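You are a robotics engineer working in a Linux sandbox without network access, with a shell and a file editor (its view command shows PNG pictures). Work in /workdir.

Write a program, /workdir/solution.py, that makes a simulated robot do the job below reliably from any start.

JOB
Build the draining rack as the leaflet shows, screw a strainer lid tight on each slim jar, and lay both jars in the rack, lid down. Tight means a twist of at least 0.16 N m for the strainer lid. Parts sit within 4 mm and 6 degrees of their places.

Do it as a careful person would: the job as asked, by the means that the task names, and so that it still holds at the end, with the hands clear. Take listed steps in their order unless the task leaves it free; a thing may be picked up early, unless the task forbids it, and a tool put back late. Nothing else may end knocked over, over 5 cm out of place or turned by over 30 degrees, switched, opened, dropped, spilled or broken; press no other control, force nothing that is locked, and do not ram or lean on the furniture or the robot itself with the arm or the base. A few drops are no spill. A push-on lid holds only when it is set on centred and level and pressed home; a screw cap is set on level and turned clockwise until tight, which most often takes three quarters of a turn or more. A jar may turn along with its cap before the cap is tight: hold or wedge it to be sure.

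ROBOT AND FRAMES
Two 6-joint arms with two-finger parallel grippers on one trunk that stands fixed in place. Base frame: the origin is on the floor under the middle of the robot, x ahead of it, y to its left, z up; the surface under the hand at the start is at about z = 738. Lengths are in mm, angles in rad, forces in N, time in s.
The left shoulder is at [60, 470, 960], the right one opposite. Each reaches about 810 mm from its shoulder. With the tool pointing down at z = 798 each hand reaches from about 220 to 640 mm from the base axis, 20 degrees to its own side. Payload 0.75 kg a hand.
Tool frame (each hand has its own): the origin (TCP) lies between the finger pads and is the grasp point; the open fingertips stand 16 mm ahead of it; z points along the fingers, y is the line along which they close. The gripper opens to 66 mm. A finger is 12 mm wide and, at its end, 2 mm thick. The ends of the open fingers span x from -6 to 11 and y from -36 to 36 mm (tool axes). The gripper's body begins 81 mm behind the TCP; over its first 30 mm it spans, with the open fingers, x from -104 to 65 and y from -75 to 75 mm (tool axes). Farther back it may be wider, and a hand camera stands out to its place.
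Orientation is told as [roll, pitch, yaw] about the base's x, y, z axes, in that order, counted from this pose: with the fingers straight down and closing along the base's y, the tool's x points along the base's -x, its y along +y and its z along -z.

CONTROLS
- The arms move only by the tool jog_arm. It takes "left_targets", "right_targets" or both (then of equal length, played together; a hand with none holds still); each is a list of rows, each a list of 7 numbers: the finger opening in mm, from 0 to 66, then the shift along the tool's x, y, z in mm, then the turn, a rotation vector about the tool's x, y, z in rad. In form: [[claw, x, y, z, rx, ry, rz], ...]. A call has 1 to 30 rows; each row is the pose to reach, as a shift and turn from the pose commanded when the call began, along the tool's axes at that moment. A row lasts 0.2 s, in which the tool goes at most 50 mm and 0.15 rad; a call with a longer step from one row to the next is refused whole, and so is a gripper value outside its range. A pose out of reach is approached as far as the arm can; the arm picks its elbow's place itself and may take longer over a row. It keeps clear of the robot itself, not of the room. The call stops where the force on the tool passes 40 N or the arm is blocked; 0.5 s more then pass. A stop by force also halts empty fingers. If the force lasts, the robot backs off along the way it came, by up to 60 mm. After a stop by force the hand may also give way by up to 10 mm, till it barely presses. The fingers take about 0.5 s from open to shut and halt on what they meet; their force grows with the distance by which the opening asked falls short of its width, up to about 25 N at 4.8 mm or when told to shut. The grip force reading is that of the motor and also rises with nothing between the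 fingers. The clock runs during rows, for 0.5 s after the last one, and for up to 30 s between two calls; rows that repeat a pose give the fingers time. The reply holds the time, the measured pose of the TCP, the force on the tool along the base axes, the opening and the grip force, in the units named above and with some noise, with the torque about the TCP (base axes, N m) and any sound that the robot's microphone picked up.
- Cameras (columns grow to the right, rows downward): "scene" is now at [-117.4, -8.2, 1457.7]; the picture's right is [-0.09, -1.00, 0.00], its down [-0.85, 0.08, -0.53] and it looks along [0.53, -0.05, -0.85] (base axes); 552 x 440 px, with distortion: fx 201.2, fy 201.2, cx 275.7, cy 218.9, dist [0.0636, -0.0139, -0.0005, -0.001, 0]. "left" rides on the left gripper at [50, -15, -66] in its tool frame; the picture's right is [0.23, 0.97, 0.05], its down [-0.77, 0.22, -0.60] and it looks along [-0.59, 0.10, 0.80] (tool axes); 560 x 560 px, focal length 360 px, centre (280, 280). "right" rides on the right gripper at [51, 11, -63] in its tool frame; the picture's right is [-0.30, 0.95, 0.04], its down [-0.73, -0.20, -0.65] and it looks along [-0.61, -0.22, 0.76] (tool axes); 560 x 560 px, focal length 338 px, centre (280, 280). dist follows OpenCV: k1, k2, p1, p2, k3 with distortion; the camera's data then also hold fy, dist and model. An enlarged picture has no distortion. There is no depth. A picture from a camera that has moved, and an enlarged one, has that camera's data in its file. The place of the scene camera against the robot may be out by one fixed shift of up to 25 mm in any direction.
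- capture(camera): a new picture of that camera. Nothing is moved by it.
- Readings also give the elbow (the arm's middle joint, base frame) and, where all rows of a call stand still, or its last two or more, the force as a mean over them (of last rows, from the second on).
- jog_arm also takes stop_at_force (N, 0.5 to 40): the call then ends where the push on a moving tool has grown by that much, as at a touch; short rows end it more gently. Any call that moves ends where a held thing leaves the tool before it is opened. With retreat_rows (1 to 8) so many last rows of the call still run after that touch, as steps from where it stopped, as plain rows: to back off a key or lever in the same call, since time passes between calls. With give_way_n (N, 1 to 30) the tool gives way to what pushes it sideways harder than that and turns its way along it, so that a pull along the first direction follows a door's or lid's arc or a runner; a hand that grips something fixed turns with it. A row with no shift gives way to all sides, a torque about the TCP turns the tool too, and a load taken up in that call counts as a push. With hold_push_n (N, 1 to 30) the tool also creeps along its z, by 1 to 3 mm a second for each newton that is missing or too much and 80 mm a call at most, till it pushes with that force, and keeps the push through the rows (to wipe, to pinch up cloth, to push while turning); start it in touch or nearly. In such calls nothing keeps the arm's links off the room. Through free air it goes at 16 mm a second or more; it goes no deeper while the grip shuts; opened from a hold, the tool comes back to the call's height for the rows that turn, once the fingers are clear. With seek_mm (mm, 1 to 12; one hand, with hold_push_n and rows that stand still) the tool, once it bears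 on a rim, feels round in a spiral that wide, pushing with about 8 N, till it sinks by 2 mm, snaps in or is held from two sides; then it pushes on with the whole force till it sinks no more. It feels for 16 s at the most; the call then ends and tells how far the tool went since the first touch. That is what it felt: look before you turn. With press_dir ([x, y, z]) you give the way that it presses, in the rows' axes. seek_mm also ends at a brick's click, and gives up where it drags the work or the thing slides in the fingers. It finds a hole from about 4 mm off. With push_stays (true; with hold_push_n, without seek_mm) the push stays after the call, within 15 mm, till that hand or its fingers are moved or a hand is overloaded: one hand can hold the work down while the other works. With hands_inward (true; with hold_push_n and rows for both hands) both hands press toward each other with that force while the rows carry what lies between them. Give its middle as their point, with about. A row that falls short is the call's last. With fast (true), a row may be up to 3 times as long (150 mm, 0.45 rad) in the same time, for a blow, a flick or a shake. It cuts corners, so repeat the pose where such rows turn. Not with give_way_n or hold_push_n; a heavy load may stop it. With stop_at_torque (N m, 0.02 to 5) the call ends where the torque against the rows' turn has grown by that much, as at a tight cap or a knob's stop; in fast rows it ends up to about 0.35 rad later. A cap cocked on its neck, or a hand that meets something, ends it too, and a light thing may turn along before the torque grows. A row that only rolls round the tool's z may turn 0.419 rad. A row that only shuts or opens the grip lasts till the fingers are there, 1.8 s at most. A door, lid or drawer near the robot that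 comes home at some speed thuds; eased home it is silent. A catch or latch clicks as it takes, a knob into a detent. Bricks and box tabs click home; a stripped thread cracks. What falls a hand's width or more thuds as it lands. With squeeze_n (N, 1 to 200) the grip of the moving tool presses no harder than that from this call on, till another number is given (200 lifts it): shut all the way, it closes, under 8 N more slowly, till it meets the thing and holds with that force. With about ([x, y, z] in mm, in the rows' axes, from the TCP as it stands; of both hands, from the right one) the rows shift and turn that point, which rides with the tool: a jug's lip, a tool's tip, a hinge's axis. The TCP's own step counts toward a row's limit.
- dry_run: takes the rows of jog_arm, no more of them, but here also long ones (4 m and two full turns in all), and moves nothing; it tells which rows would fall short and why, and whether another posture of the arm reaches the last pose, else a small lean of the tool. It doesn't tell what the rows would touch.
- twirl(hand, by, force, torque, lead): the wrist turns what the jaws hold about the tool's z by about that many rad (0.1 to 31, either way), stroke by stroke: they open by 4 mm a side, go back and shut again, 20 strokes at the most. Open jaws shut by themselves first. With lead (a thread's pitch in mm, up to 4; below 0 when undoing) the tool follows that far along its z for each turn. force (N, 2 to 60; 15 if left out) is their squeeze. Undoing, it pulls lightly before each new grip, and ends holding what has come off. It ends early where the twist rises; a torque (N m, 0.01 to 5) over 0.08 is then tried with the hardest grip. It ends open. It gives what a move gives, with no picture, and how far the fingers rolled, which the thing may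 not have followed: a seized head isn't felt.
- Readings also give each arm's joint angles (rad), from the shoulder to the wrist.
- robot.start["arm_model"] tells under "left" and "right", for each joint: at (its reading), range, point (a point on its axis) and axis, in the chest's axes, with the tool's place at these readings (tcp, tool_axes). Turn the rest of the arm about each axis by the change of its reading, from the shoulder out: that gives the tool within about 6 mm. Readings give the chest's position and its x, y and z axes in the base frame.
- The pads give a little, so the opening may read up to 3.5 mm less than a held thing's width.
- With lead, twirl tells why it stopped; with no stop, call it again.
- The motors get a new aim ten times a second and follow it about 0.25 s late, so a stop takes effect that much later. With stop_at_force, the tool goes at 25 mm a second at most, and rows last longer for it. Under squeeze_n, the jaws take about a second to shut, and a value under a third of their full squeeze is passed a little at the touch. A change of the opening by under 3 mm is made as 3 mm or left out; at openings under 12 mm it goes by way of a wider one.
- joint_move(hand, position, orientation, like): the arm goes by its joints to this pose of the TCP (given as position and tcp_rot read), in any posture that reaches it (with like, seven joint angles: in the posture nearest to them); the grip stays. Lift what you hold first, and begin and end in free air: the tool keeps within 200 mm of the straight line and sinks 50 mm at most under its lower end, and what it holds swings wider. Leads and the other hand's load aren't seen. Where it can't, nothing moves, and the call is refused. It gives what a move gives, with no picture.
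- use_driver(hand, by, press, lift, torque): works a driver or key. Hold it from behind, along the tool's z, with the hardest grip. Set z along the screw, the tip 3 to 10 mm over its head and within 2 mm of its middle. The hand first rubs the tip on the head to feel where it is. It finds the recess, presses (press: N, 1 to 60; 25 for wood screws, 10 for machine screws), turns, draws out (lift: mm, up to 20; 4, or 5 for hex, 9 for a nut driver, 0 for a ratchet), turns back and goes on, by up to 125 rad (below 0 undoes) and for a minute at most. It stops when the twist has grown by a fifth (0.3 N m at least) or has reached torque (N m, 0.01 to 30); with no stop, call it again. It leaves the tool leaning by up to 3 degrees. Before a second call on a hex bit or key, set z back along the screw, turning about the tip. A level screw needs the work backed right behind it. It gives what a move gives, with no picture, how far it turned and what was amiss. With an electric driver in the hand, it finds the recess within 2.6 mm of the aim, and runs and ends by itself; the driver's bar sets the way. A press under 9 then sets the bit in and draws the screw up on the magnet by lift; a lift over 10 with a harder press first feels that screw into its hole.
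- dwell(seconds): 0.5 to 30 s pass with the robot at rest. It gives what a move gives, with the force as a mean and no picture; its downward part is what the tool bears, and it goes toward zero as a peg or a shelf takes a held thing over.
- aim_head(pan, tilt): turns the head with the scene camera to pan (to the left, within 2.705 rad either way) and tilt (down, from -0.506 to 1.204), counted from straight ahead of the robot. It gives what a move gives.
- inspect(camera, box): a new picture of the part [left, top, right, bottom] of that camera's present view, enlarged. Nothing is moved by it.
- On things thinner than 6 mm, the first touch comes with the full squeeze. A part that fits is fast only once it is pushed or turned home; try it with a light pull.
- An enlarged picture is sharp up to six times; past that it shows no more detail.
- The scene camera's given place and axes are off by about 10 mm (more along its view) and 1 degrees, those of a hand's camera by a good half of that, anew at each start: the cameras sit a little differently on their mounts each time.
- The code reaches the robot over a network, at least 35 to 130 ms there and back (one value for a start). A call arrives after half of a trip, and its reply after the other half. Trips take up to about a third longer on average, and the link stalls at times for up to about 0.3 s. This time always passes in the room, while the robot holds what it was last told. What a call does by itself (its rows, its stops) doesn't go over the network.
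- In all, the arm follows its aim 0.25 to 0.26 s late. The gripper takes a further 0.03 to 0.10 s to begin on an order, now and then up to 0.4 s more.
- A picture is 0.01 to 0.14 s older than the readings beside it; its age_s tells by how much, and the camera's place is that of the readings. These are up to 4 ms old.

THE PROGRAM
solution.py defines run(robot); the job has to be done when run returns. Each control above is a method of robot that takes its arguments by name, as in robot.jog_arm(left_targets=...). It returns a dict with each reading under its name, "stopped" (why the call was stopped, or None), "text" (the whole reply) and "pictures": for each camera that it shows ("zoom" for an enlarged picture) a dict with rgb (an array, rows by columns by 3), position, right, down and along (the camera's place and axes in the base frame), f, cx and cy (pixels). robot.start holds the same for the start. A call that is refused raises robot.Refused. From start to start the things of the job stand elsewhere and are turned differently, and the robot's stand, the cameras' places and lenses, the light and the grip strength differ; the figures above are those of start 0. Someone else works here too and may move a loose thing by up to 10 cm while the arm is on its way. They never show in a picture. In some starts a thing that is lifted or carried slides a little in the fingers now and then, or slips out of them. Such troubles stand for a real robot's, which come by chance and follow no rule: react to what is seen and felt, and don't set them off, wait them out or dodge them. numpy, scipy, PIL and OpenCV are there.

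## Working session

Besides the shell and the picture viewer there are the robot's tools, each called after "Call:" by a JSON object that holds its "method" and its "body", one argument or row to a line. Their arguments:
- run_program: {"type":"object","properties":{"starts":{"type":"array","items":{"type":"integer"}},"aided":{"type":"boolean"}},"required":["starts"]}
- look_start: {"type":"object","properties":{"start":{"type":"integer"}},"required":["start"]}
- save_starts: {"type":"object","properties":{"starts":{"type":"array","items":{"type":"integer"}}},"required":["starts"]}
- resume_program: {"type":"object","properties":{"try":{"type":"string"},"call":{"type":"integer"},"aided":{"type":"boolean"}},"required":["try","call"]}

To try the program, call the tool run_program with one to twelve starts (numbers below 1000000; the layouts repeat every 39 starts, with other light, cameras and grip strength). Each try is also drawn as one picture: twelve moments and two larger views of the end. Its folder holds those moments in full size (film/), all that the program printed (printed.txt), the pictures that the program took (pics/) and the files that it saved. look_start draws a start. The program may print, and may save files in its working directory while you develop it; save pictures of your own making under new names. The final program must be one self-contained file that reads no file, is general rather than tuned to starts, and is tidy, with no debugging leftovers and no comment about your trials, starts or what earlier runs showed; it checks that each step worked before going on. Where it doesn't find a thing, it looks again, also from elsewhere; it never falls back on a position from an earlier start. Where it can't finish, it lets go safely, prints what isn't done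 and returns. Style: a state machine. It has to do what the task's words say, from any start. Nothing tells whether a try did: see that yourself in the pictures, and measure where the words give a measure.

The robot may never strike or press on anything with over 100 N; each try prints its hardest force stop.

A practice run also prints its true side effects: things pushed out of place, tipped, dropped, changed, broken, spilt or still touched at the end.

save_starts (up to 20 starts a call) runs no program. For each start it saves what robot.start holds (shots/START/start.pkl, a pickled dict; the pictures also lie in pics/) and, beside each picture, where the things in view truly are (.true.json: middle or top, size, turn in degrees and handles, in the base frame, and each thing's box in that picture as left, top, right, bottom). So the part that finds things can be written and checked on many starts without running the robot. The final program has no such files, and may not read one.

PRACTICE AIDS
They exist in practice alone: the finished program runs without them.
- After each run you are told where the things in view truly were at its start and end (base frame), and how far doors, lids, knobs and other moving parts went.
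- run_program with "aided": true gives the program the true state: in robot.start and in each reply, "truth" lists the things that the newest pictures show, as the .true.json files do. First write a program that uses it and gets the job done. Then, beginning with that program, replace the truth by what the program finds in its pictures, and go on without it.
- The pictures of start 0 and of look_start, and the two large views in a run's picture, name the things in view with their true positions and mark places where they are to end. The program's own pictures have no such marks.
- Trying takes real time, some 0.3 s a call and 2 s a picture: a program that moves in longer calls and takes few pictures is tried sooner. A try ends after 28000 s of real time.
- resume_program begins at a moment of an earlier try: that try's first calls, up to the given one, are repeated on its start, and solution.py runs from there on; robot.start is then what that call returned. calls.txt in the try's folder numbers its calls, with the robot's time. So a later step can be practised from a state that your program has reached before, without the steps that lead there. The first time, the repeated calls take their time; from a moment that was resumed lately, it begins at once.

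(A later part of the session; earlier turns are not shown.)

```bash
cd /workdir && cat src/40_estimate.py src/50_arm.py
```

```text
# ---------------------------------------------------------------- arm kinematics

SIDE_SIGN = {'left': -1, 'right': 1}
SHOULDERS = {'left': np.array([60.0, 470, 960]), 'right': np.array([60.0, -470, 960])}
ELBOW, FOREARM_LENGTH, HAND_LENGTH = np.array([59.5, 0, 300.0]), 300.0, 199.8
WRIST_REACH = 598.0
JOINT_LOW = np.array([-3.054, -1.815, 0.035, -3.054, -1.832, -3.054])
JOINT_HIGH = np.array([3.054, 1.221, 3.106, 3.054, 2.199, 3.054])


def chain(hand, q):
    """The tool's pose, the forearm's pose, and a point on and the direction of each joint's axis."""
    s, shoulder = SIDE_SIGN[hand], SHOULDERS[hand]
    upper = rot_z(s * q[0]) @ rot_y(q[1])
    elbow, fore = shoulder + upper @ ELBOW, upper @ rot_y(q[2])
    wrist, bent = elbow + FOREARM_LENGTH * fore[:, 2], fore @ rot_z(s * q[3]) @ rot_y(q[4])
    tool = pose(bent @ rot_z(s * q[5]), wrist + HAND_LENGTH * bent[:, 2])
    axes = np.array([s * EZ, upper[:, 1], upper[:, 1], s * fore[:, 2], bent[:, 1], s * bent[:, 2]])
    return tool, pose(fore, elbow), np.array([shoulder, shoulder, elbow, wrist, wrist, wrist]), axes


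def forward(hand, q):
    return chain(hand, q)[0]


def backward(hand, T):
    """Joint angles for a tool pose, elbow up and wrist bent forward; the arm is stretched if it falls short."""
    s, upper = SIDE_SIGN[hand], norm(ELBOW)
    wrist = T[:3, 3] - HAND_LENGTH * T[:3, 2] - SHOULDERS[hand]
    crook = np.arctan2(ELBOW[0], ELBOW[2])
    bend = np.arccos(np.clip((wrist @ wrist - upper ** 2 - FOREARM_LENGTH ** 2) / (2 * upper * FOREARM_LENGTH), -1, 1))
    lean = (np.arctan2(norm(wrist[:2]), wrist[2]) - crook
            - np.arctan2(FOREARM_LENGTH * np.sin(bend), upper + FOREARM_LENGTH * np.cos(bend)))
    M = (rot_z(heading(wrist)) @ rot_y(lean + bend + crook)).T @ T[:3, :3]
    return np.array([s * heading(wrist), lean, bend + crook, s * heading(M[:, 2]),
                     np.arccos(np.clip(M[2, 2], -1, 1)), s * np.arctan2(M[2, 1], -M[2, 0])])


def within_reach(hand, T):
    """The pose, drawn level toward the shoulder as far as the arm needs it."""
    wrist = T[:3, 3] - HAND_LENGTH * T[:3, 2] - SHOULDERS[hand]
    excess = norm(wrist[:2]) - np.sqrt(WRIST_REACH ** 2 - wrist[2] ** 2)
    return shift(*-max(excess, 0) * unit(wrist[:2])) @ T


def joint_room(q):
    """The least angle left to a joint's limit, to a stretched elbow or to a straight wrist."""
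    return min((q - JOINT_LOW).min(), (JOINT_HIGH - q).min(), q[2] - 0.42, q[4] - 0.25)


def holding_torques(hand, q):
    """Rough torques (N m) with which the motors carry the arm."""
    tool, fore, points, axes = chain(hand, q)
    masses = [(0.8, (points[1] + 2 * points[2]) / 3, 2), (0.75, apply(fore, (0, 0, 180)), 3),
              (0.7, apply(tool, (-8, 0, -125)), 6)]
    levers = np.zeros((6, 3))
    for mass, centre, carriers in masses:
        levers[:carriers] += mass * (centre - points[:carriers])
    return 9.81e-3 * (axes[:, 0] * levers[:, 1] - axes[:, 1] * levers[:, 0])


# ---------------------------------------------------------------- joint estimate of all poses

def adjoint(T):
    R = T[:3, :3]
    return np.block([[R, np.cross(T[:3, 3], R.T).T], [np.zeros((3, 3)), R]])


def doubt(mm, degrees):
    """Standard deviations of a pose along and about its own axes, as the root of a covariance."""
    return np.diag(np.r_[np.broadcast_to(mm, 3), np.broadcast_to(degrees, 3) * DEG])


class Belief:
    """One Kalman filter over the arms' errors, the cameras' mounts and the places of the things."""
    SIZE = 160

    def __init__(self):
        self.spread = np.zeros((self.SIZE, self.SIZE))
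        self.nodes, self.used = [], 0

    def enrol(self, node, count):
        self.nodes.append(node)
        self.used += count
        return np.arange(self.used - count, self.used)

    def forget(self, slots, deviations):
        self.spread[slots] = 0
        self.spread[:, slots] = 0
        self.spread[np.ix_(slots, slots)] = deviations @ deviations.T

    def snapshot(self):
        return self.spread.copy(), [dict(vars(node)) for node in self.nodes]

    def restore(self, snapshot):
        self.spread = snapshot[0].copy()
        for node, state in zip(self.nodes, snapshot[1]):
            vars(node).update(state)

    @staticmethod
    def slopes(node, origin):
        return adjoint(inverse(node.place)) @ (node.slopes() - origin.slopes())

    def relative(self, node, origin):
        """The pose of a node in the frame of another, and its spread as a twist in its own frame."""
        slopes = self.slopes(node, origin)
        return inverse(origin.place) @ node.place, slopes @ self.spread @ slopes.T

    def absorb(self, node, origin, guess, information, pull):
        """Takes in a measurement of a relative pose, given as information and pull on a twist of the guess."""
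        total = np.zeros(self.SIZE)
        for _ in range(3):
            slopes = self.slopes(node, origin)
            bent = to_twist(inverse(guess) @ inverse(origin.place) @ node.place) - slopes @ total
            gain = self.spread @ slopes.T @ np.linalg.inv(np.eye(6) + information @ slopes @ self.spread @ slopes.T)
            step = gain @ (pull - information @ bent) - total
            total += step
            for each in self.nodes:
                each.nudge(step[each.slots])
        self.spread -= gain @ information @ slopes @ self.spread
        self.spread = (self.spread + self.spread.T) / 2


class Node:
    """A frame with an uncertain pose in the frame of its parent."""

    def __init__(self, belief, parent, T, deviations):
        self.belief, self.slots = belief, belief.enrol(self, 6)
        self.put(parent, T, deviations)

    def put(self, parent, T, deviations):
        self.parent, self.T = parent, T
        self.belief.forget(self.slots, deviations)

    def loosen(self, deviations):
        self.belief.spread[np.ix_(self.slots, self.slots)] += deviations @ deviations.T

    def pin(self, T, ways):
        """Takes in that the pose is T along these ways, which are twists divided by their standard deviations."""
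        self.belief.absorb(self, self.parent, T, ways.T @ ways, np.zeros(6))

    def hand_over(self, parent):
        """From now on the frame rides with another parent; what is known of its place is kept."""
        change = np.eye(Belief.SIZE)
        change[self.slots] = self.belief.slopes(self, parent)
        self.belief.spread = change @ self.belief.spread @ change.T
        self.parent, self.T = parent, inverse(parent.place) @ self.place

    @property
    def place(self):
        return self.parent.place @ self.T if self.parent else self.T

    @property
    def at(self):
        return self.place[:3, 3]

    def slopes(self):
        slopes = self.parent.slopes() if self.parent else np.zeros((6, Belief.SIZE))
        slopes[:, self.slots] += adjoint(self.place)
        return slopes

    def nudge(self, step):
        self.T = self.T @ from_twist(step)


class Thing(Node):
    def __init__(self, belief, kind):
        super().__init__(belief, None, np.eye(4), doubt(0, 0))
        self.kind = kind

    @property
    def shape(self):
        return SHAPES[self.kind]

    @property
    def corners(self):
        return apply(self.place, HULLS[self.kind].corners)

    @property
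    def middle(self):
        return apply(self.place, HULLS[self.kind].centre)

    @property
    def toppled(self):
        return abs(self.place[2, 0]) > 0.07 if self.kind == 'rail' else self.place[2, 2] < np.cos(8 * DEG)

    @property
    def freedoms(self):
        """Strikes out of a twist the turn about the thing's own axis of symmetry."""
        return np.diag([1, 1, 1, self.kind != 'rail', 1, self.kind not in ROUND])

    def about_parent(self, deviations):
        """Deviations along and about the parent's axes, in the thing's own frame."""
        return self.freedoms @ adjoint(inverse(self.T)) @ deviations


class Tool:
    """The true tool frame: the motors' angles plus fixed offsets, sag and a play that changes as they move."""
    OFFSETS = np.array([1.0, 1.4, 1.8, 2.6, 2.2, 2.8]) * DEG
    SAG = np.array([0, 0.05, 0.2, 0.3, 0.5, 0]) * DEG
    PLAY = np.array([0.1, 0.08, 0.1, 0.25, 0.25, 0.3]) * DEG

    def __init__(self, belief, hand, q):
        self.belief, self.hand, self.slots = belief, hand, belief.enrol(self, 18)
        self.errors, self.q, self.torques = np.zeros((3, 6)), q, holding_torques(hand, q)
        belief.forget(self.slots, np.diag(np.r_[self.OFFSETS, self.SAG, self.PLAY]))

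    def moved_to(self, q):
        self.stir(np.abs(q - self.q).max() / 0.3)
        self.q, self.torques = q, holding_torques(self.hand, q)

    def stir(self, amount):
        kept, play, spread = np.exp(-amount), self.slots[12:], self.belief.spread
        self.errors[2] *= kept
        spread[play] *= kept
        spread[:, play] *= kept
        spread[play, play] += (1 - kept ** 2) * self.PLAY ** 2

    def error(self, torques):
        return self.errors[0] + self.errors[1] * torques + self.errors[2]

    def motor_angles(self, T):
        q = backward(self.hand, T)
        return q - self.error(holding_torques(self.hand, q))

    def place_at(self, q):
        return forward(self.hand, q + self.error(holding_torques(self.hand, q)))

    def links(self):
        return chain(self.hand, self.q + self.error(self.torques))

    @property
    def place(self):
        return self.links()[0]

    def slopes(self):
        _, _, points, axes = self.links()
        twists = np.c_[np.cross(points, axes), axes].T
        slopes = np.zeros((6, Belief.SIZE))
        slopes[:, self.slots] = np.hstack([twists, twists * self.torques, twists])
        return slopes

    def nudge(self, step):
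        self.errors = self.errors + step.reshape(3, 6)


# ---------------------------------------------------------------- moving an arm

FULL_OPEN = 66.0


class Trouble(Exception):
    """A step did not work out; the state machine looks again and decides how to go on."""


def read_pose(reply, hand):
    return pose(Rotation.from_euler('xyz', reply[hand + '_tcp_rot']).as_matrix() @ DOWN, reply[hand + '_position'])


def eased(count):
    """Shares of a way for rows that start and end gently, at most 1 / count apart."""
    count = max(int(np.ceil(count)), 1)
    speeds = np.ones(count) if count < 3 else np.r_[0.3, 0.7, np.ones(count - 2), 0.65, 0.3, 0.1]
    return np.cumsum(speeds) / speeds.sum()


class Arm:
    """Moves the true tool frame, leading the soft joints by what gravity and friction take."""
    SOFTNESS = np.array([1.5, 2.85, 2.9, 12.0, 12.0, 60.0]) * 1e-3
    FRICTION = np.array([2.5, 2.0, 2.0, 3.0, 4.0, 4.5]) * 1e-3
    LOAD_FRICTION = np.array([0, 1.9, 1.9, 0, 4.0, 0]) * 1e-3

    def __init__(self, robot, hand):
        self.robot, self.hand, self.reply = robot, hand, robot.start
        self.command = read_pose(robot.start, hand)
        self.command_known = False
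        self.lens = robot.start['pictures'][hand]
        self.mount = inverse(self.command) @ View(self.lens).told
        self.claw = self.span = FULL_OPEN
        self.tool = self.camera = self.load = None
        self.sticking = np.ones((2, 6))

    def enrol(self, belief):
        self.tool = Tool(belief, self.hand, backward(self.hand, read_pose(self.reply, self.hand)))
        self.camera = Node(belief, self.tool, self.mount, doubt((4, 4, 8), 0.5))

    @property
    def width(self):
        return self.reply[self.hand + '_gripper_width']

    @property
    def place(self):
        return self.tool.place

    @property
    def gripping(self):
        """Whether the fingers stand as far apart as the thing that they were last shut on is wide."""
        return -4.5 < self.width - self.span < 2.5 and self.width > 1

    def note(self, reply):
        self.reply = reply
        self.tool.moved_to(backward(self.hand, read_pose(reply, self.hand)))

    def lead(self, q, directions):
        """How far the command must lie ahead of these angles for the joints to move in these directions."""
        torques = holding_torques(self.hand, q)
        friction = (self.FRICTION + self.LOAD_FRICTION * np.abs(torques)) * np.where(directions > 0, *self.sticking)
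        return self.SOFTNESS * torques + directions * friction

    def lose_command(self):
        self.command = forward(self.hand, self.tool.q + self.lead(self.tool.q, np.zeros(6)))
        self.command_known = False

    def anchor(self):
        """In free air: makes the commanded pose known again by giving it outright."""
        if self.command_known:
            return
        q = self.tool.q + self.lead(self.tool.q, np.zeros(6))
        T = forward(self.hand, q)
        angles = Rotation.from_matrix(T[:3, :3] @ DOWN).as_euler('xyz')
        try:
            self.note(self.robot.joint_move(hand=self.hand, position=T[:3, 3].tolist(), orientation=angles.tolist(),
                                            like=np.insert(q, 2, 0).tolist()))
        except self.robot.Refused:
            return
        self.command, self.command_known = T, True

    def send(self, commands, **options):
        """Plays commanded poses as rows; gives the reason if the robot stopped early."""
        steps, last = [], self.command
        for T in commands:
            way = to_twist(inverse(last) @ T)
            count = int(max(norm(way[:3]) / 48, norm(way[3:]) / 0.145)) + 1
            steps += [blend(last, T, (k + 1) / count) for k in range(count)]
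            last = T
        for first in range(0, len(steps), 30):
            part = steps[first:first + 30]
            rows = [[float(self.claw), *to_twist(inverse(self.command) @ T).tolist()] for T in part]
            self.note(self.robot.jog_arm(**{self.hand + '_targets': rows}, **options))
            self.command = part[-1]
            if self.reply['stopped']:
                self.lose_command()
                return self.reply['stopped']
        return None

    def follow(self, path, free=True, push=np.zeros(3)):
        """Takes the motors along a list of angles, pressing with the force `push` (N) on what is in the way."""
        q = self.tool.q
        beyond = np.maximum(JOINT_LOW - [q, *path], [q, *path] - JOINT_HIGH).max(axis=1)
        if beyond.max() > max(beyond[0], 0) + 0.15 or np.abs(np.diff([q, *path], axis=0)).max() > 1:
            raise Trouble('the %s arm cannot bend that way' % self.hand)
        rest = self.lead(q, np.zeros(6))
        ahead = backward(self.hand, self.command) - q - rest
        directions = np.clip(ahead / np.abs(self.lead(q, np.where(ahead > 0, 1, -1)) - rest), -1, 1)
        commands, turned_at = [], q
        push = push + (WEIGHTS[self.load.kind] if self.load else 0) * EZ
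        for goal in path:
            moving = np.abs(goal - turned_at) > 6e-4
            directions = np.where(moving, np.sign(goal - turned_at), directions)
            turned_at = np.where(moving, goal, turned_at)
            tool, _, points, axes = chain(self.hand, goal)
            press = self.SOFTNESS * (np.cross(axes, tool[:3, 3] - points) @ push) * 1e-3
            commands.append(forward(self.hand, goal + self.lead(goal, directions) + press))
        stopped = self.send(commands + commands[-1:] * 2)
        if stopped:
            raise Trouble(stopped)
        if free and self.command_known:
            self.learn_friction(path[-1], directions, np.abs(self.tool.q - q) > 3e-3)

    def learn_friction(self, goal, directions, moved):
        assumed = np.abs(self.lead(goal, directions) - self.lead(goal, np.zeros(6)))
        for j in np.flatnonzero(moved & (np.abs(directions) == 1)):
            short = (goal[j] - self.tool.q[j]) * directions[j] / assumed[j]
            side = int(directions[j] < 0)
            self.sticking[side, j] = np.clip(self.sticking[side, j] * (1 + 0.3 * np.clip(short, -0.5, 0.5)), 0.3, 2.5)

    def room(self, T):
        return joint_room(self.tool.motor_angles(T))

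    def line_path(self, start, goal, step):
        """Angles for rows that go straight from one pose to another, by about `step` mm a row."""
        way = to_twist(inverse(start) @ goal)
        count = max(norm(way[:3]), 250 * norm(way[3:])) / step
        return [self.tool.motor_angles(blend(start, goal, share)) for share in eased(count)]

    def escape_path(self, start, goal, step):
        """Like a line's path, but the tool gives way where the arm's reach or a joint's range ends."""
        path = np.unwrap(self.line_path(start, within_reach(self.hand, goal), step), axis=0)
        return list(np.clip(path, np.minimum(JOINT_LOW + 0.04, path[0]), np.maximum(JOINT_HIGH - 0.04, path[0])))

    def withdraw(self, T, step):
        self.follow(self.escape_path(self.place, T, step), free=False)

    def line(self, T, step=20.0, **options):
        self.follow(self.line_path(self.place, T, step), **options)

    def reach(self, T, step=20.0, within=1.0, tries=3):
        """Moves straight to a pose and corrects until the readings agree with it."""
        self.line(T, step)
        for _ in range(tries):
            if self.miss(T) <= within:
                break
            self.line(T, 4.0)

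    def shut(self, thing, width):
        self.span = width
        self.grip(0.0)
        if not self.gripping:
            raise Trouble('the fingers did not close on the %s' % thing.kind)

    def take_over(self, thing, grip):
        """Shuts the fingers, which push the thing into their middle; it rides with the tool from now on."""
        self.shut(thing, grip.width)
        thing.hand_over(self.tool)
        thing.loosen(thing.about_parent(doubt((0.7, 2, 0.7), (1.5, 0.3, 1.5))))
        pinched, closing = grip.T[:3, 3] * SPINES[thing.kind], thing.T[1, :3]
        thing.pin(shift(y=-apply(thing.T, pinched)[1]) @ thing.T, np.r_[closing, np.cross(pinched, closing)][None] / 0.4)
        self.load = thing

    def bringing(self, T):
        """The tool's pose that gives the load this pose."""
        return T @ inverse(self.load.T)

    def miss(self, T):
        way = to_twist(inverse(self.place) @ T)
        return max(norm(way[:3]), 100 * norm(way[3:]))

    def swing_path(self, start, goal, step=35.0):
        """Angles for rows that go from one posture to another by the joints."""
        poses = [forward(self.hand, start + (goal - start) * share) for share in np.linspace(0, 1, 7)]
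        ways = [to_twist(inverse(A) @ B) for A, B in zip(poses, poses[1:])]
        count = 6 * max(max(norm(way[:3]), 270 * norm(way[3:])) for way in ways) / step
        return [start + (goal - start) * share for share in eased(max(count, np.abs(goal - start).max() / 0.15))]

    def grip(self, opening, **options):
        self.claw = opening
        stopped = self.send([self.command] * 3, **options)
        if stopped:
            raise Trouble(stopped)

    def points(self, T, width=None, loaded=True):
        """Points on the forearm, the hand and its load when the tool has this pose."""
        width = self.width if width is None else width
        points = [apply(T, HAND_CLOUD), apply(chain(self.hand, backward(self.hand, T))[1], FOREARM_CLOUD)]
        points += [apply(T @ shift(y=side * width / 2), FINGER_CLOUDS[side]) for side in (-1, 1)]
        if self.load and loaded:
            points.append(apply(T @ self.load.T, CLOUDS[self.load.kind]))
        return np.vstack(points)

    def fingers(self):
        return [(FINGERS[side], self.place @ shift(y=side * self.width / 2)) for side in (-1, 1)]

    def limbs(self):
        """The shapes of the whole arm with their places."""
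        tool, fore = self.tool.links()[:2]
        return self.fingers() + [(HAND, tool), (FOREARM, fore), (UPPER_ARM, fore @ pose(rot_y(-self.tool.q[2])) @ shift(*-ELBOW))]
```

```bash
cd /workdir && cat src/60_scene.py
```

```text
# ---------------------------------------------------------------- looking at the work

HEAD_TILT = 0.9
AMPLE = 30.0
COUNTS = {'lid': 2, 'jar': 2, 'rail': 3, 'base': 1, 'side': 2, 'rail board': 1, 'jar board': 1}
RESTING = {'lid': doubt((2, 2, 4), (0.7, 0.7, 0)), 'jar': doubt((2, 2, 4), (0.2, 0.2, 0)), 'rail': doubt((2, 2, 5), (0, 2, 3)),
           'base': doubt((2, 2, 0.2), (0.1, 0.1, 3)), 'side': doubt((2, 2, 2), (0.3, 2, 1.5)),
           'closed jar': doubt((2, 2, 2), (0.5, 0.5, 0)),
           'rail board': doubt((3, 3, 0.5), (0.1, 0.1, 3)), 'jar board': doubt((3, 3, 0.5), (0.1, 0.1, 3))}
SLIDING = doubt((7, 0.6, 7), (1.5, 8, 1.5))
STRAY_MERIT = 0.17
CLEAREST = ('base', 'lid', 'rail', 'side', 'closed jar', 'jar', 'jar board', 'rail board')
COVERS = {'side': 'rail', 'rail': 'closed jar'}
BOARD_LOADS = {'jar board': ('lid', 'jar'), 'rail board': ('rail',)}
SEEKING_STANDS = (((-1, 60), (0.7, 55), (-0.2, 62)), ((1.1, 64), (-0.6, 50), (0.3, 72)))
SWEEP = [(x, y, 45) for x in (360, 560) for y in (-430, -230, -30, 170, 370)]


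def confirmed(matches):
    return any(match.good for match in matches) and sum(match.merit for match in matches) > 0


def refuted(matches):
    return any(match.refuted for match in matches) and not confirmed(matches)


def most_central(views, point):
    return min(views, key=lambda view: norm(view.pixels(apply(inverse(view.camera.place), point)) - view.size / 2))


def clearest_first(things):
    return sorted(things, key=lambda thing: CLEAREST.index(thing.kind))


def middle_of(things):
    return np.mean([thing.at for thing in things], axis=0)


class Scene:
    """The arms, the cameras and the things, with the means to look at them."""

    def __init__(self, robot):
        self.robot, self.stands = robot, list(SEEKING_STANDS)
        self.left, self.right = self.arms = [Arm(robot, hand) for hand in ('left', 'right')]
        self.start_afresh()

    def start_afresh(self):
        self.belief = Belief()
        for arm in self.arms:
            arm.enrol(self.belief)
        self.table = Node(self.belief, None, shift(z=740), doubt((0, 0, 10), 0))
        self.head = self.lens = None
        self.things = []
        self.missing = [Thing(self.belief, kind) for kind, count in COUNTS.items() for _ in range(count)]
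        self.base, = [thing for thing in self.missing if thing.kind == 'base']

    def aim_head(self):
        self.robot.aim_head(pan=0.0, tilt=HEAD_TILT)
        self.robot.dwell(seconds=1.0)
        self.lens = self.robot.capture(camera='scene')['pictures']['scene']
        self.head = Node(self.belief, None, View(self.lens).told, doubt((12, 12, 18), 1.0))

    def lose(self, thing):
        self.things.remove(thing)
        self.missing.append(thing)

    def regain(self, thing):
        self.missing.remove(thing)
        self.things.append(thing)

    @property
    def wanted(self):
        """The missing things that the job cannot do without."""
        return clearest_first(thing for thing in self.missing if thing.kind not in BOARD_LOADS)

    def all(self, *kinds):
        return [thing for thing in self.things if thing.kind in kinds]

    def held(self, thing):
        return thing in (self.left.load, self.right.load)

    def resting(self, kind):
        return [thing for thing in self.all(kind) if not self.held(thing)]

    def rides(self, thing):
        """Whether a thing has been put on the base."""
        over = (np.abs(apply(inverse(self.base.place), thing.at)[:2]) < (105, 80)).all()
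        return over and thing is not self.base and not self.held(thing)

    def riders(self, *kinds):
        return [thing for thing in self.all(*kinds) if self.rides(thing)]

    def covered(self, thing):
        """Whether a part of the rack is held in its place, and largely hidden, by those laid on it."""
        return self.rides(thing) and bool(self.riders(COVERS.get(thing.kind)))

    def slack(self, thing):
        """How far a thing may have slid in the fingers or been nudged where it lies."""
        if self.held(thing):
            return thing.about_parent(SLIDING)
        if self.rides(thing) or thing.toppled:
            return thing.freedoms @ doubt(4, 3)
        return thing.freedoms @ doubt((5, 5, 0.5), (0.2, 4 if thing.kind in ('side', 'rail') else 0.2, 6))

    @property
    def carrier(self):
        """The arm whose load is dealt with first."""
        return self.right if self.right.load else self.left

    def other(self, arm):
        return self.left if arm is self.right else self.right

    def picture(self, arm, points=None, margin=15.0):
        """An enlarged picture round these points, by an arm's camera or (arm None) by the head's."""
        name, camera = (arm.hand, arm.camera) if arm else ('scene', self.head)
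        lens = (arm or self).lens
        size = np.array(lens['rgb'].shape[1::-1], float)
        pixels = np.array([(0, 0), size])
        if points is not None:
            seen = apply(inverse(camera.place), points)
            depth = np.maximum(seen[:, 2:], 20.0)
            flat = np.vstack([seen[:, :2] / depth + s * margin / depth for s in (-1, 1)])
            if lens.get('dist') is not None:
                r2 = (flat ** 2).sum(axis=1, keepdims=True)
                flat = flat * (1 + lens['dist'][0] * r2 + lens['dist'][1] * r2 ** 2)
            pixels = np.clip(flat * lens['f'] + [lens['cx'], lens['cy']], 0, size)
        half = size / 2 * np.clip((np.ptp(pixels, axis=0) / size).max(), 1 / 3 if arm else 1 / 6, 1)
        middle = np.clip((pixels.min(axis=0) + pixels.max(axis=0)) / 2, half, size - half)
        reply = self.robot.inspect(camera=name, box=np.round(np.r_[middle - half, middle + half]).astype(int).tolist())
        view = View(reply['pictures']['zoom'])
        view.arm, view.camera = arm, camera
        if arm:
            view.q = backward(arm.hand, view.told @ inverse(arm.mount))
            arm.tool.moved_to(view.q)
        return self.situate(view)

    def situate(self, view):
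        """Notes where a view's camera now stands over the table, and which parts of the robot may hide things."""
        solids = [(PLATFORM, np.eye(4))]
        for arm in self.arms:
            solids += arm.fingers() if arm is view.arm else arm.limbs()
        view.place = inverse(self.table.place) @ view.camera.place
        view.robot = [(shape, inverse(view.camera.place) @ T) for shape, T in solids]
        return view

    def match(self, view, thing, slack=doubt(0, 0), sighted=None):
        """Seeks a thing's outline near its expected place, or where it was sighted."""
        guess, spread = sighted or self.belief.relative(thing, view.camera)
        back = inverse(view.camera.place)
        screens = self.situate(view).robot + [(other.shape, back @ other.place) for other in self.things if other is not thing]
        return Match(view, thing.shape, guess, spread + slack @ slack.T, screens)

    def fit_in_turn(self, thing, views):
        """Seeks a thing in one picture after the other and takes each good match in as a measurement."""
        matches = []
        for view in views:
            match = self.match(view, thing)
            if match.good:
                self.belief.absorb(thing, view.camera, match.guess, match.information, match.pull)
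            matches.append(match)
        return matches

    def fit(self, thing, views, slack):
        """Measures a thing; it is taken to have strayed, by about `slack`, only if all pictures together say so."""
        before = self.belief.snapshot()
        matches = self.fit_in_turn(thing, views)
        options = [(sum(match.merit for match in matches) + STRAY_MERIT, matches, self.belief.snapshot())]
        for first in [match.view for match in matches if match.doubtful]:
            self.belief.restore(before)
            thing.loosen(slack)
            wider = self.fit_in_turn(thing, sorted(views, key=lambda view: view is not first))
            if wider[0].quality > 0.6 * wider[0].clarity:
                options.append((sum(match.merit for match in wider), wider, self.belief.snapshot()))
        _, matches, belief = max(options, key=lambda option: option[0])
        self.belief.restore(belief)
        return matches

    def look(self, thing, *cameras):
        """Measures a thing in new pictures by these cameras; gives the matches."""
        return self.fit(thing, [self.picture(camera, thing.corners, 25.0) for camera in cameras], self.slack(thing))

    def overview(self):
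        """The head camera's pictures of the whole work place."""
        z = self.table.at[2]
        return [self.picture(None, np.array([(250, y - 200, z), (250, y + 200, z), (720, y, z + 110)]), 0)
                for y in (-40, -370, 290)]

    def discover(self, kind, views, near=None):
        """Seeks the missing things of a kind anywhere in these views, or only near a point."""
        missing = [thing for thing in self.missing if thing.kind == kind]
        if not missing:
            return
        for view in views:
            camera = view.arm.tool.place_at(view.q) @ view.camera.T if view.arm else self.head.place
            view.place = inverse(self.table.place) @ camera
        known = [(thing.kind, inverse(self.table.place) @ thing.place) for thing in self.things]
        spots = SPOTS if near is None else SPOTS[np.linalg.norm(SPOTS[:, :2] - near[:2], axis=1) < 150]
        close = [view for view in views if view.arm]
        fallen = bool(close) and kind in FALLEN and any(thing.parent for thing in missing)
        found = dict(zip(missing, sightings(views, kind, len(missing), known, spots, fallen)))
        for thing, sighting in found.items():
            thing.put(self.table, sighting.T, thing.freedoms @ doubt(2, 3) if fallen else RESTING[kind])
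            self.regain(thing)
        if close:
            return self.review(close, found)
        spread = doubt(3, (0.5, 0.5, 2 * (kind not in ROUND))) ** 2
        for thing, seen in [(thing, inverse(self.head.place) @ thing.place) for thing in found]:
            match = self.match(most_central(views, thing.at), thing, sighted=(seen, spread))
            thing.loosen(doubt((40, 40, 0), 0))
            self.belief.absorb(thing, self.head, seen, match.information, match.pull)

    def discover_board(self, kind, views):
        """Seeks a board under the things that it carries; the jar board's holders are at the end away from them."""
        if self.all(kind) or not self.all(*BOARD_LOADS[kind]):
            return
        middle = np.median([thing.at for thing in self.all(*BOARD_LOADS[kind])], axis=0)
        self.discover(kind, views, middle)
        for board in self.all(kind):
            if apply(inverse(board.place), middle)[0] > 0:
                board.T = board.T @ pose(rot_z(np.pi))

    def recall(self, kind, *cameras):
        """Looks for the missing things of a kind where they were last seen."""
        for thing in [thing for thing in self.missing if thing.kind == kind and thing.parent]:
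            if confirmed(self.look(thing, *cameras)):
                self.regain(thing)

    def seek(self, kind, hint, views):
        """Goes over the table with the hands' cameras, from a hinted place on; tells whether all of a kind are found."""
        places = [hint, hint] + sorted(apply(self.table.place, SWEEP), key=lambda place: norm(place - hint))
        for place in places:
            self.stands.reverse()
            arm, place = self.left if place[1] > 0 else self.right, np.r_[place[:2], self.table.at[2] + 45]
            self.park(self.other(arm))
            close = self.go_round(arm, place, self.stands[-1], 310.0 if arm.load else 235.0)
            self.recall(kind, arm, None)
            self.discover(kind, close + [most_central(views, place)], place)
            if not any(thing.kind == kind for thing in self.missing):
                return True
        return False

    def take_stock(self, views):
        """Looks whether the things still lie where they were; one that does not is missing from now on."""
        for thing in clearest_first(self.things):
            if self.held(thing) or self.covered(thing) or thing.kind in BOARD_LOADS:
                continue
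            match = self.match(most_central(views, thing.at), thing, RESTING[thing.kind] / 3)
            if not (match.good or match.hidden) and refuted(self.look(thing, None)):
                self.lose(thing)

    def find_fingers(self, arm):
        """Measures how the camera sits on the hand by the outline of the fingers."""
        shape = moved(FINGERS[-1], shift(y=-arm.width / 2)) + moved(FINGERS[1], shift(y=arm.width / 2))
        view = self.picture(arm)
        guess, spread = self.belief.relative(arm.tool, arm.camera)
        match = Match(view, shape, guess, spread)
        if match.quality > 0.7:
            self.belief.absorb(arm.tool, arm.camera, guess, 4 * match.information, 4 * match.pull)
        return match.quality > 0.7

    def gaps(self, points, arm=None, but=()):
        """For each point the distance, up to an ample one, to the things, the fixtures and the other arm."""
        solids = [(solid, np.eye(4)) for solid in PLATFORM + LEAFLET_ZONE]
        solids += [(HAZE, shift(*thing.at[:2], self.table.at[2])) for thing in self.wanted if thing.parent]
        for thing in self.things:
            if thing not in but and thing.parent is not (arm and arm.tool):
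                solids += zip(thing.shape, repeat(thing.place))
        for other in self.arms:
            if arm and other is not arm and other not in but:
                solids += [(solid, T) for shape, T in other.limbs() for solid in shape]
        gaps = np.full(points.shape[:-1], AMPLE)
        for solid, T in solids:
            near = np.linalg.norm(points - apply(T, solid.centre), axis=-1) < solid.radius + AMPLE
            if near.any():
                gaps[near] = np.minimum(gaps[near], solid.gaps(T, points[near]))
        return gaps

    def room(self, arm, T, width=None, but=(), loaded=True):
        """How far the arm keeps from everything, the table included, when the tool has this pose."""
        points = arm.points(T, width, loaded)
        return min(self.gaps(points, arm, but).min(), points[:, 2].min() - self.table.at[2] + 10)

    def passable(self, arm, poses, width=None, but=(), margin=1.0):
        """How many of these tool poses the arm can take one after the other."""
        before = arm.tool.motor_angles(poses[0])
        for count, T in enumerate(poses):
            q = arm.tool.motor_angles(T)
            if joint_room(q) < 0.07 * margin or np.abs(q - before).max() > 1.5 or self.room(arm, T, width, but) < 4 * margin:
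                return count
            before = q
        return len(poses)

    def travel(self, arm, T, speed=35.0):
        """Takes the tool to a pose: straight up as far as needed, across by the joints, and straight down."""
        start, best, arm.claw = arm.place, None, 0.0 if arm.load else FULL_OPEN
        if self.room(arm, T) < -3:
            raise Trouble('something is in the way of the %s hand' % arm.hand)
        wanted = min(AMPLE, self.room(arm, start), self.room(arm, T)) - 3
        for rise in (0, 25, 50, 80, 110, 140, 180, 230):
            top = min(start[2, 3], T[2, 3]) + rise
            up, down = [arm.escape_path(end, shift(z=top - end[2, 3]) @ end, 25.0) if top > end[2, 3]
                        else [arm.tool.motor_angles(end)] for end in (start, T)]
            across = arm.swing_path(up[-1], down[-1], speed)
            poses = np.array([arm.tool.place_at(q) for q in up[-1:] + across])
            rooms = np.array([self.room(arm, each) for each in poses])
            from_ends = np.linalg.norm(poses[:, None, :3, 3] - poses[[0, -1], :3, 3], axis=2).min(axis=1)
            needed = np.minimum(15 + from_ends / 10, AMPLE - 3) if rise else max(wanted, 8)
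            if best is None or rooms.min() > best[0] + 2 or (rooms >= needed).all():
                best = rooms.min(), up + across + down[::-1]
            if (rooms >= needed).all():
                break
        if best[0] < min(wanted, 5):
            raise Trouble('there is no free way for the %s hand' % arm.hand)
        arm.follow(best[1])

    def park(self, arm):
        sign = SIDE_SIGN[arm.hand]
        T = pose(rot_z(0.5 * sign) @ DOWN, (290, -470 * sign, self.table.at[2] + 270))
        if arm.miss(T) > 25:
            self.travel(arm, T, 45.0)
        arm.anchor()

    def viewpoint(self, arm, target, bearing, slope, distance):
        """The tool's pose from which its camera looks down at a target along this bearing."""
        sight = rot_z(bearing) @ rot_y(slope) @ EX
        R = rot_z(bearing) @ rot_y(slope - 65 * DEG) @ DOWN
        return within_reach(arm.hand, pose(R, target - distance * sight - R @ arm.mount[:3, 3]))

    def watch(self, arm, target, inward, slope):
        """Brings a hand to where its camera sees the other one's work, as near as is safe."""
        for distance in range(240, 400, 20):
            T = self.viewpoint(arm, target, inward * SIDE_SIGN[arm.hand], slope, distance)
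            if arm.room(T) > 0 and self.room(arm, T @ shift(z=15), FULL_OPEN) > 28:
                return self.travel(arm, T, 45.0)

    def go_round(self, arm, target, stands, height=270.0):
        """Looks at a place from several sides, which also teaches the arm's errors; gives the views."""
        views = []
        for aside, slope in stands:
            bearing = heading(target - SHOULDERS[arm.hand]) + aside * SIDE_SIGN[arm.hand]
            self.travel(arm, self.viewpoint(arm, target, bearing, slope * DEG, height / np.sin(slope * DEG)), 45.0)
            views.append(self.picture(arm))
            self.review(views[-1:], self.things)
        return views

    def review(self, views, things):
        """Fits things in views that a hand has taken while nothing was moved."""
        for view in views:
            tool, now = view.arm.tool, view.arm.tool.q
            tool.moved_to(view.q)
            for thing in clearest_first(things):
                if norm(thing.at - view.camera.at) < 520 and thing.kind not in BOARD_LOADS:
                    self.fit_in_turn(thing, [view])
            tool.moved_to(now)
```

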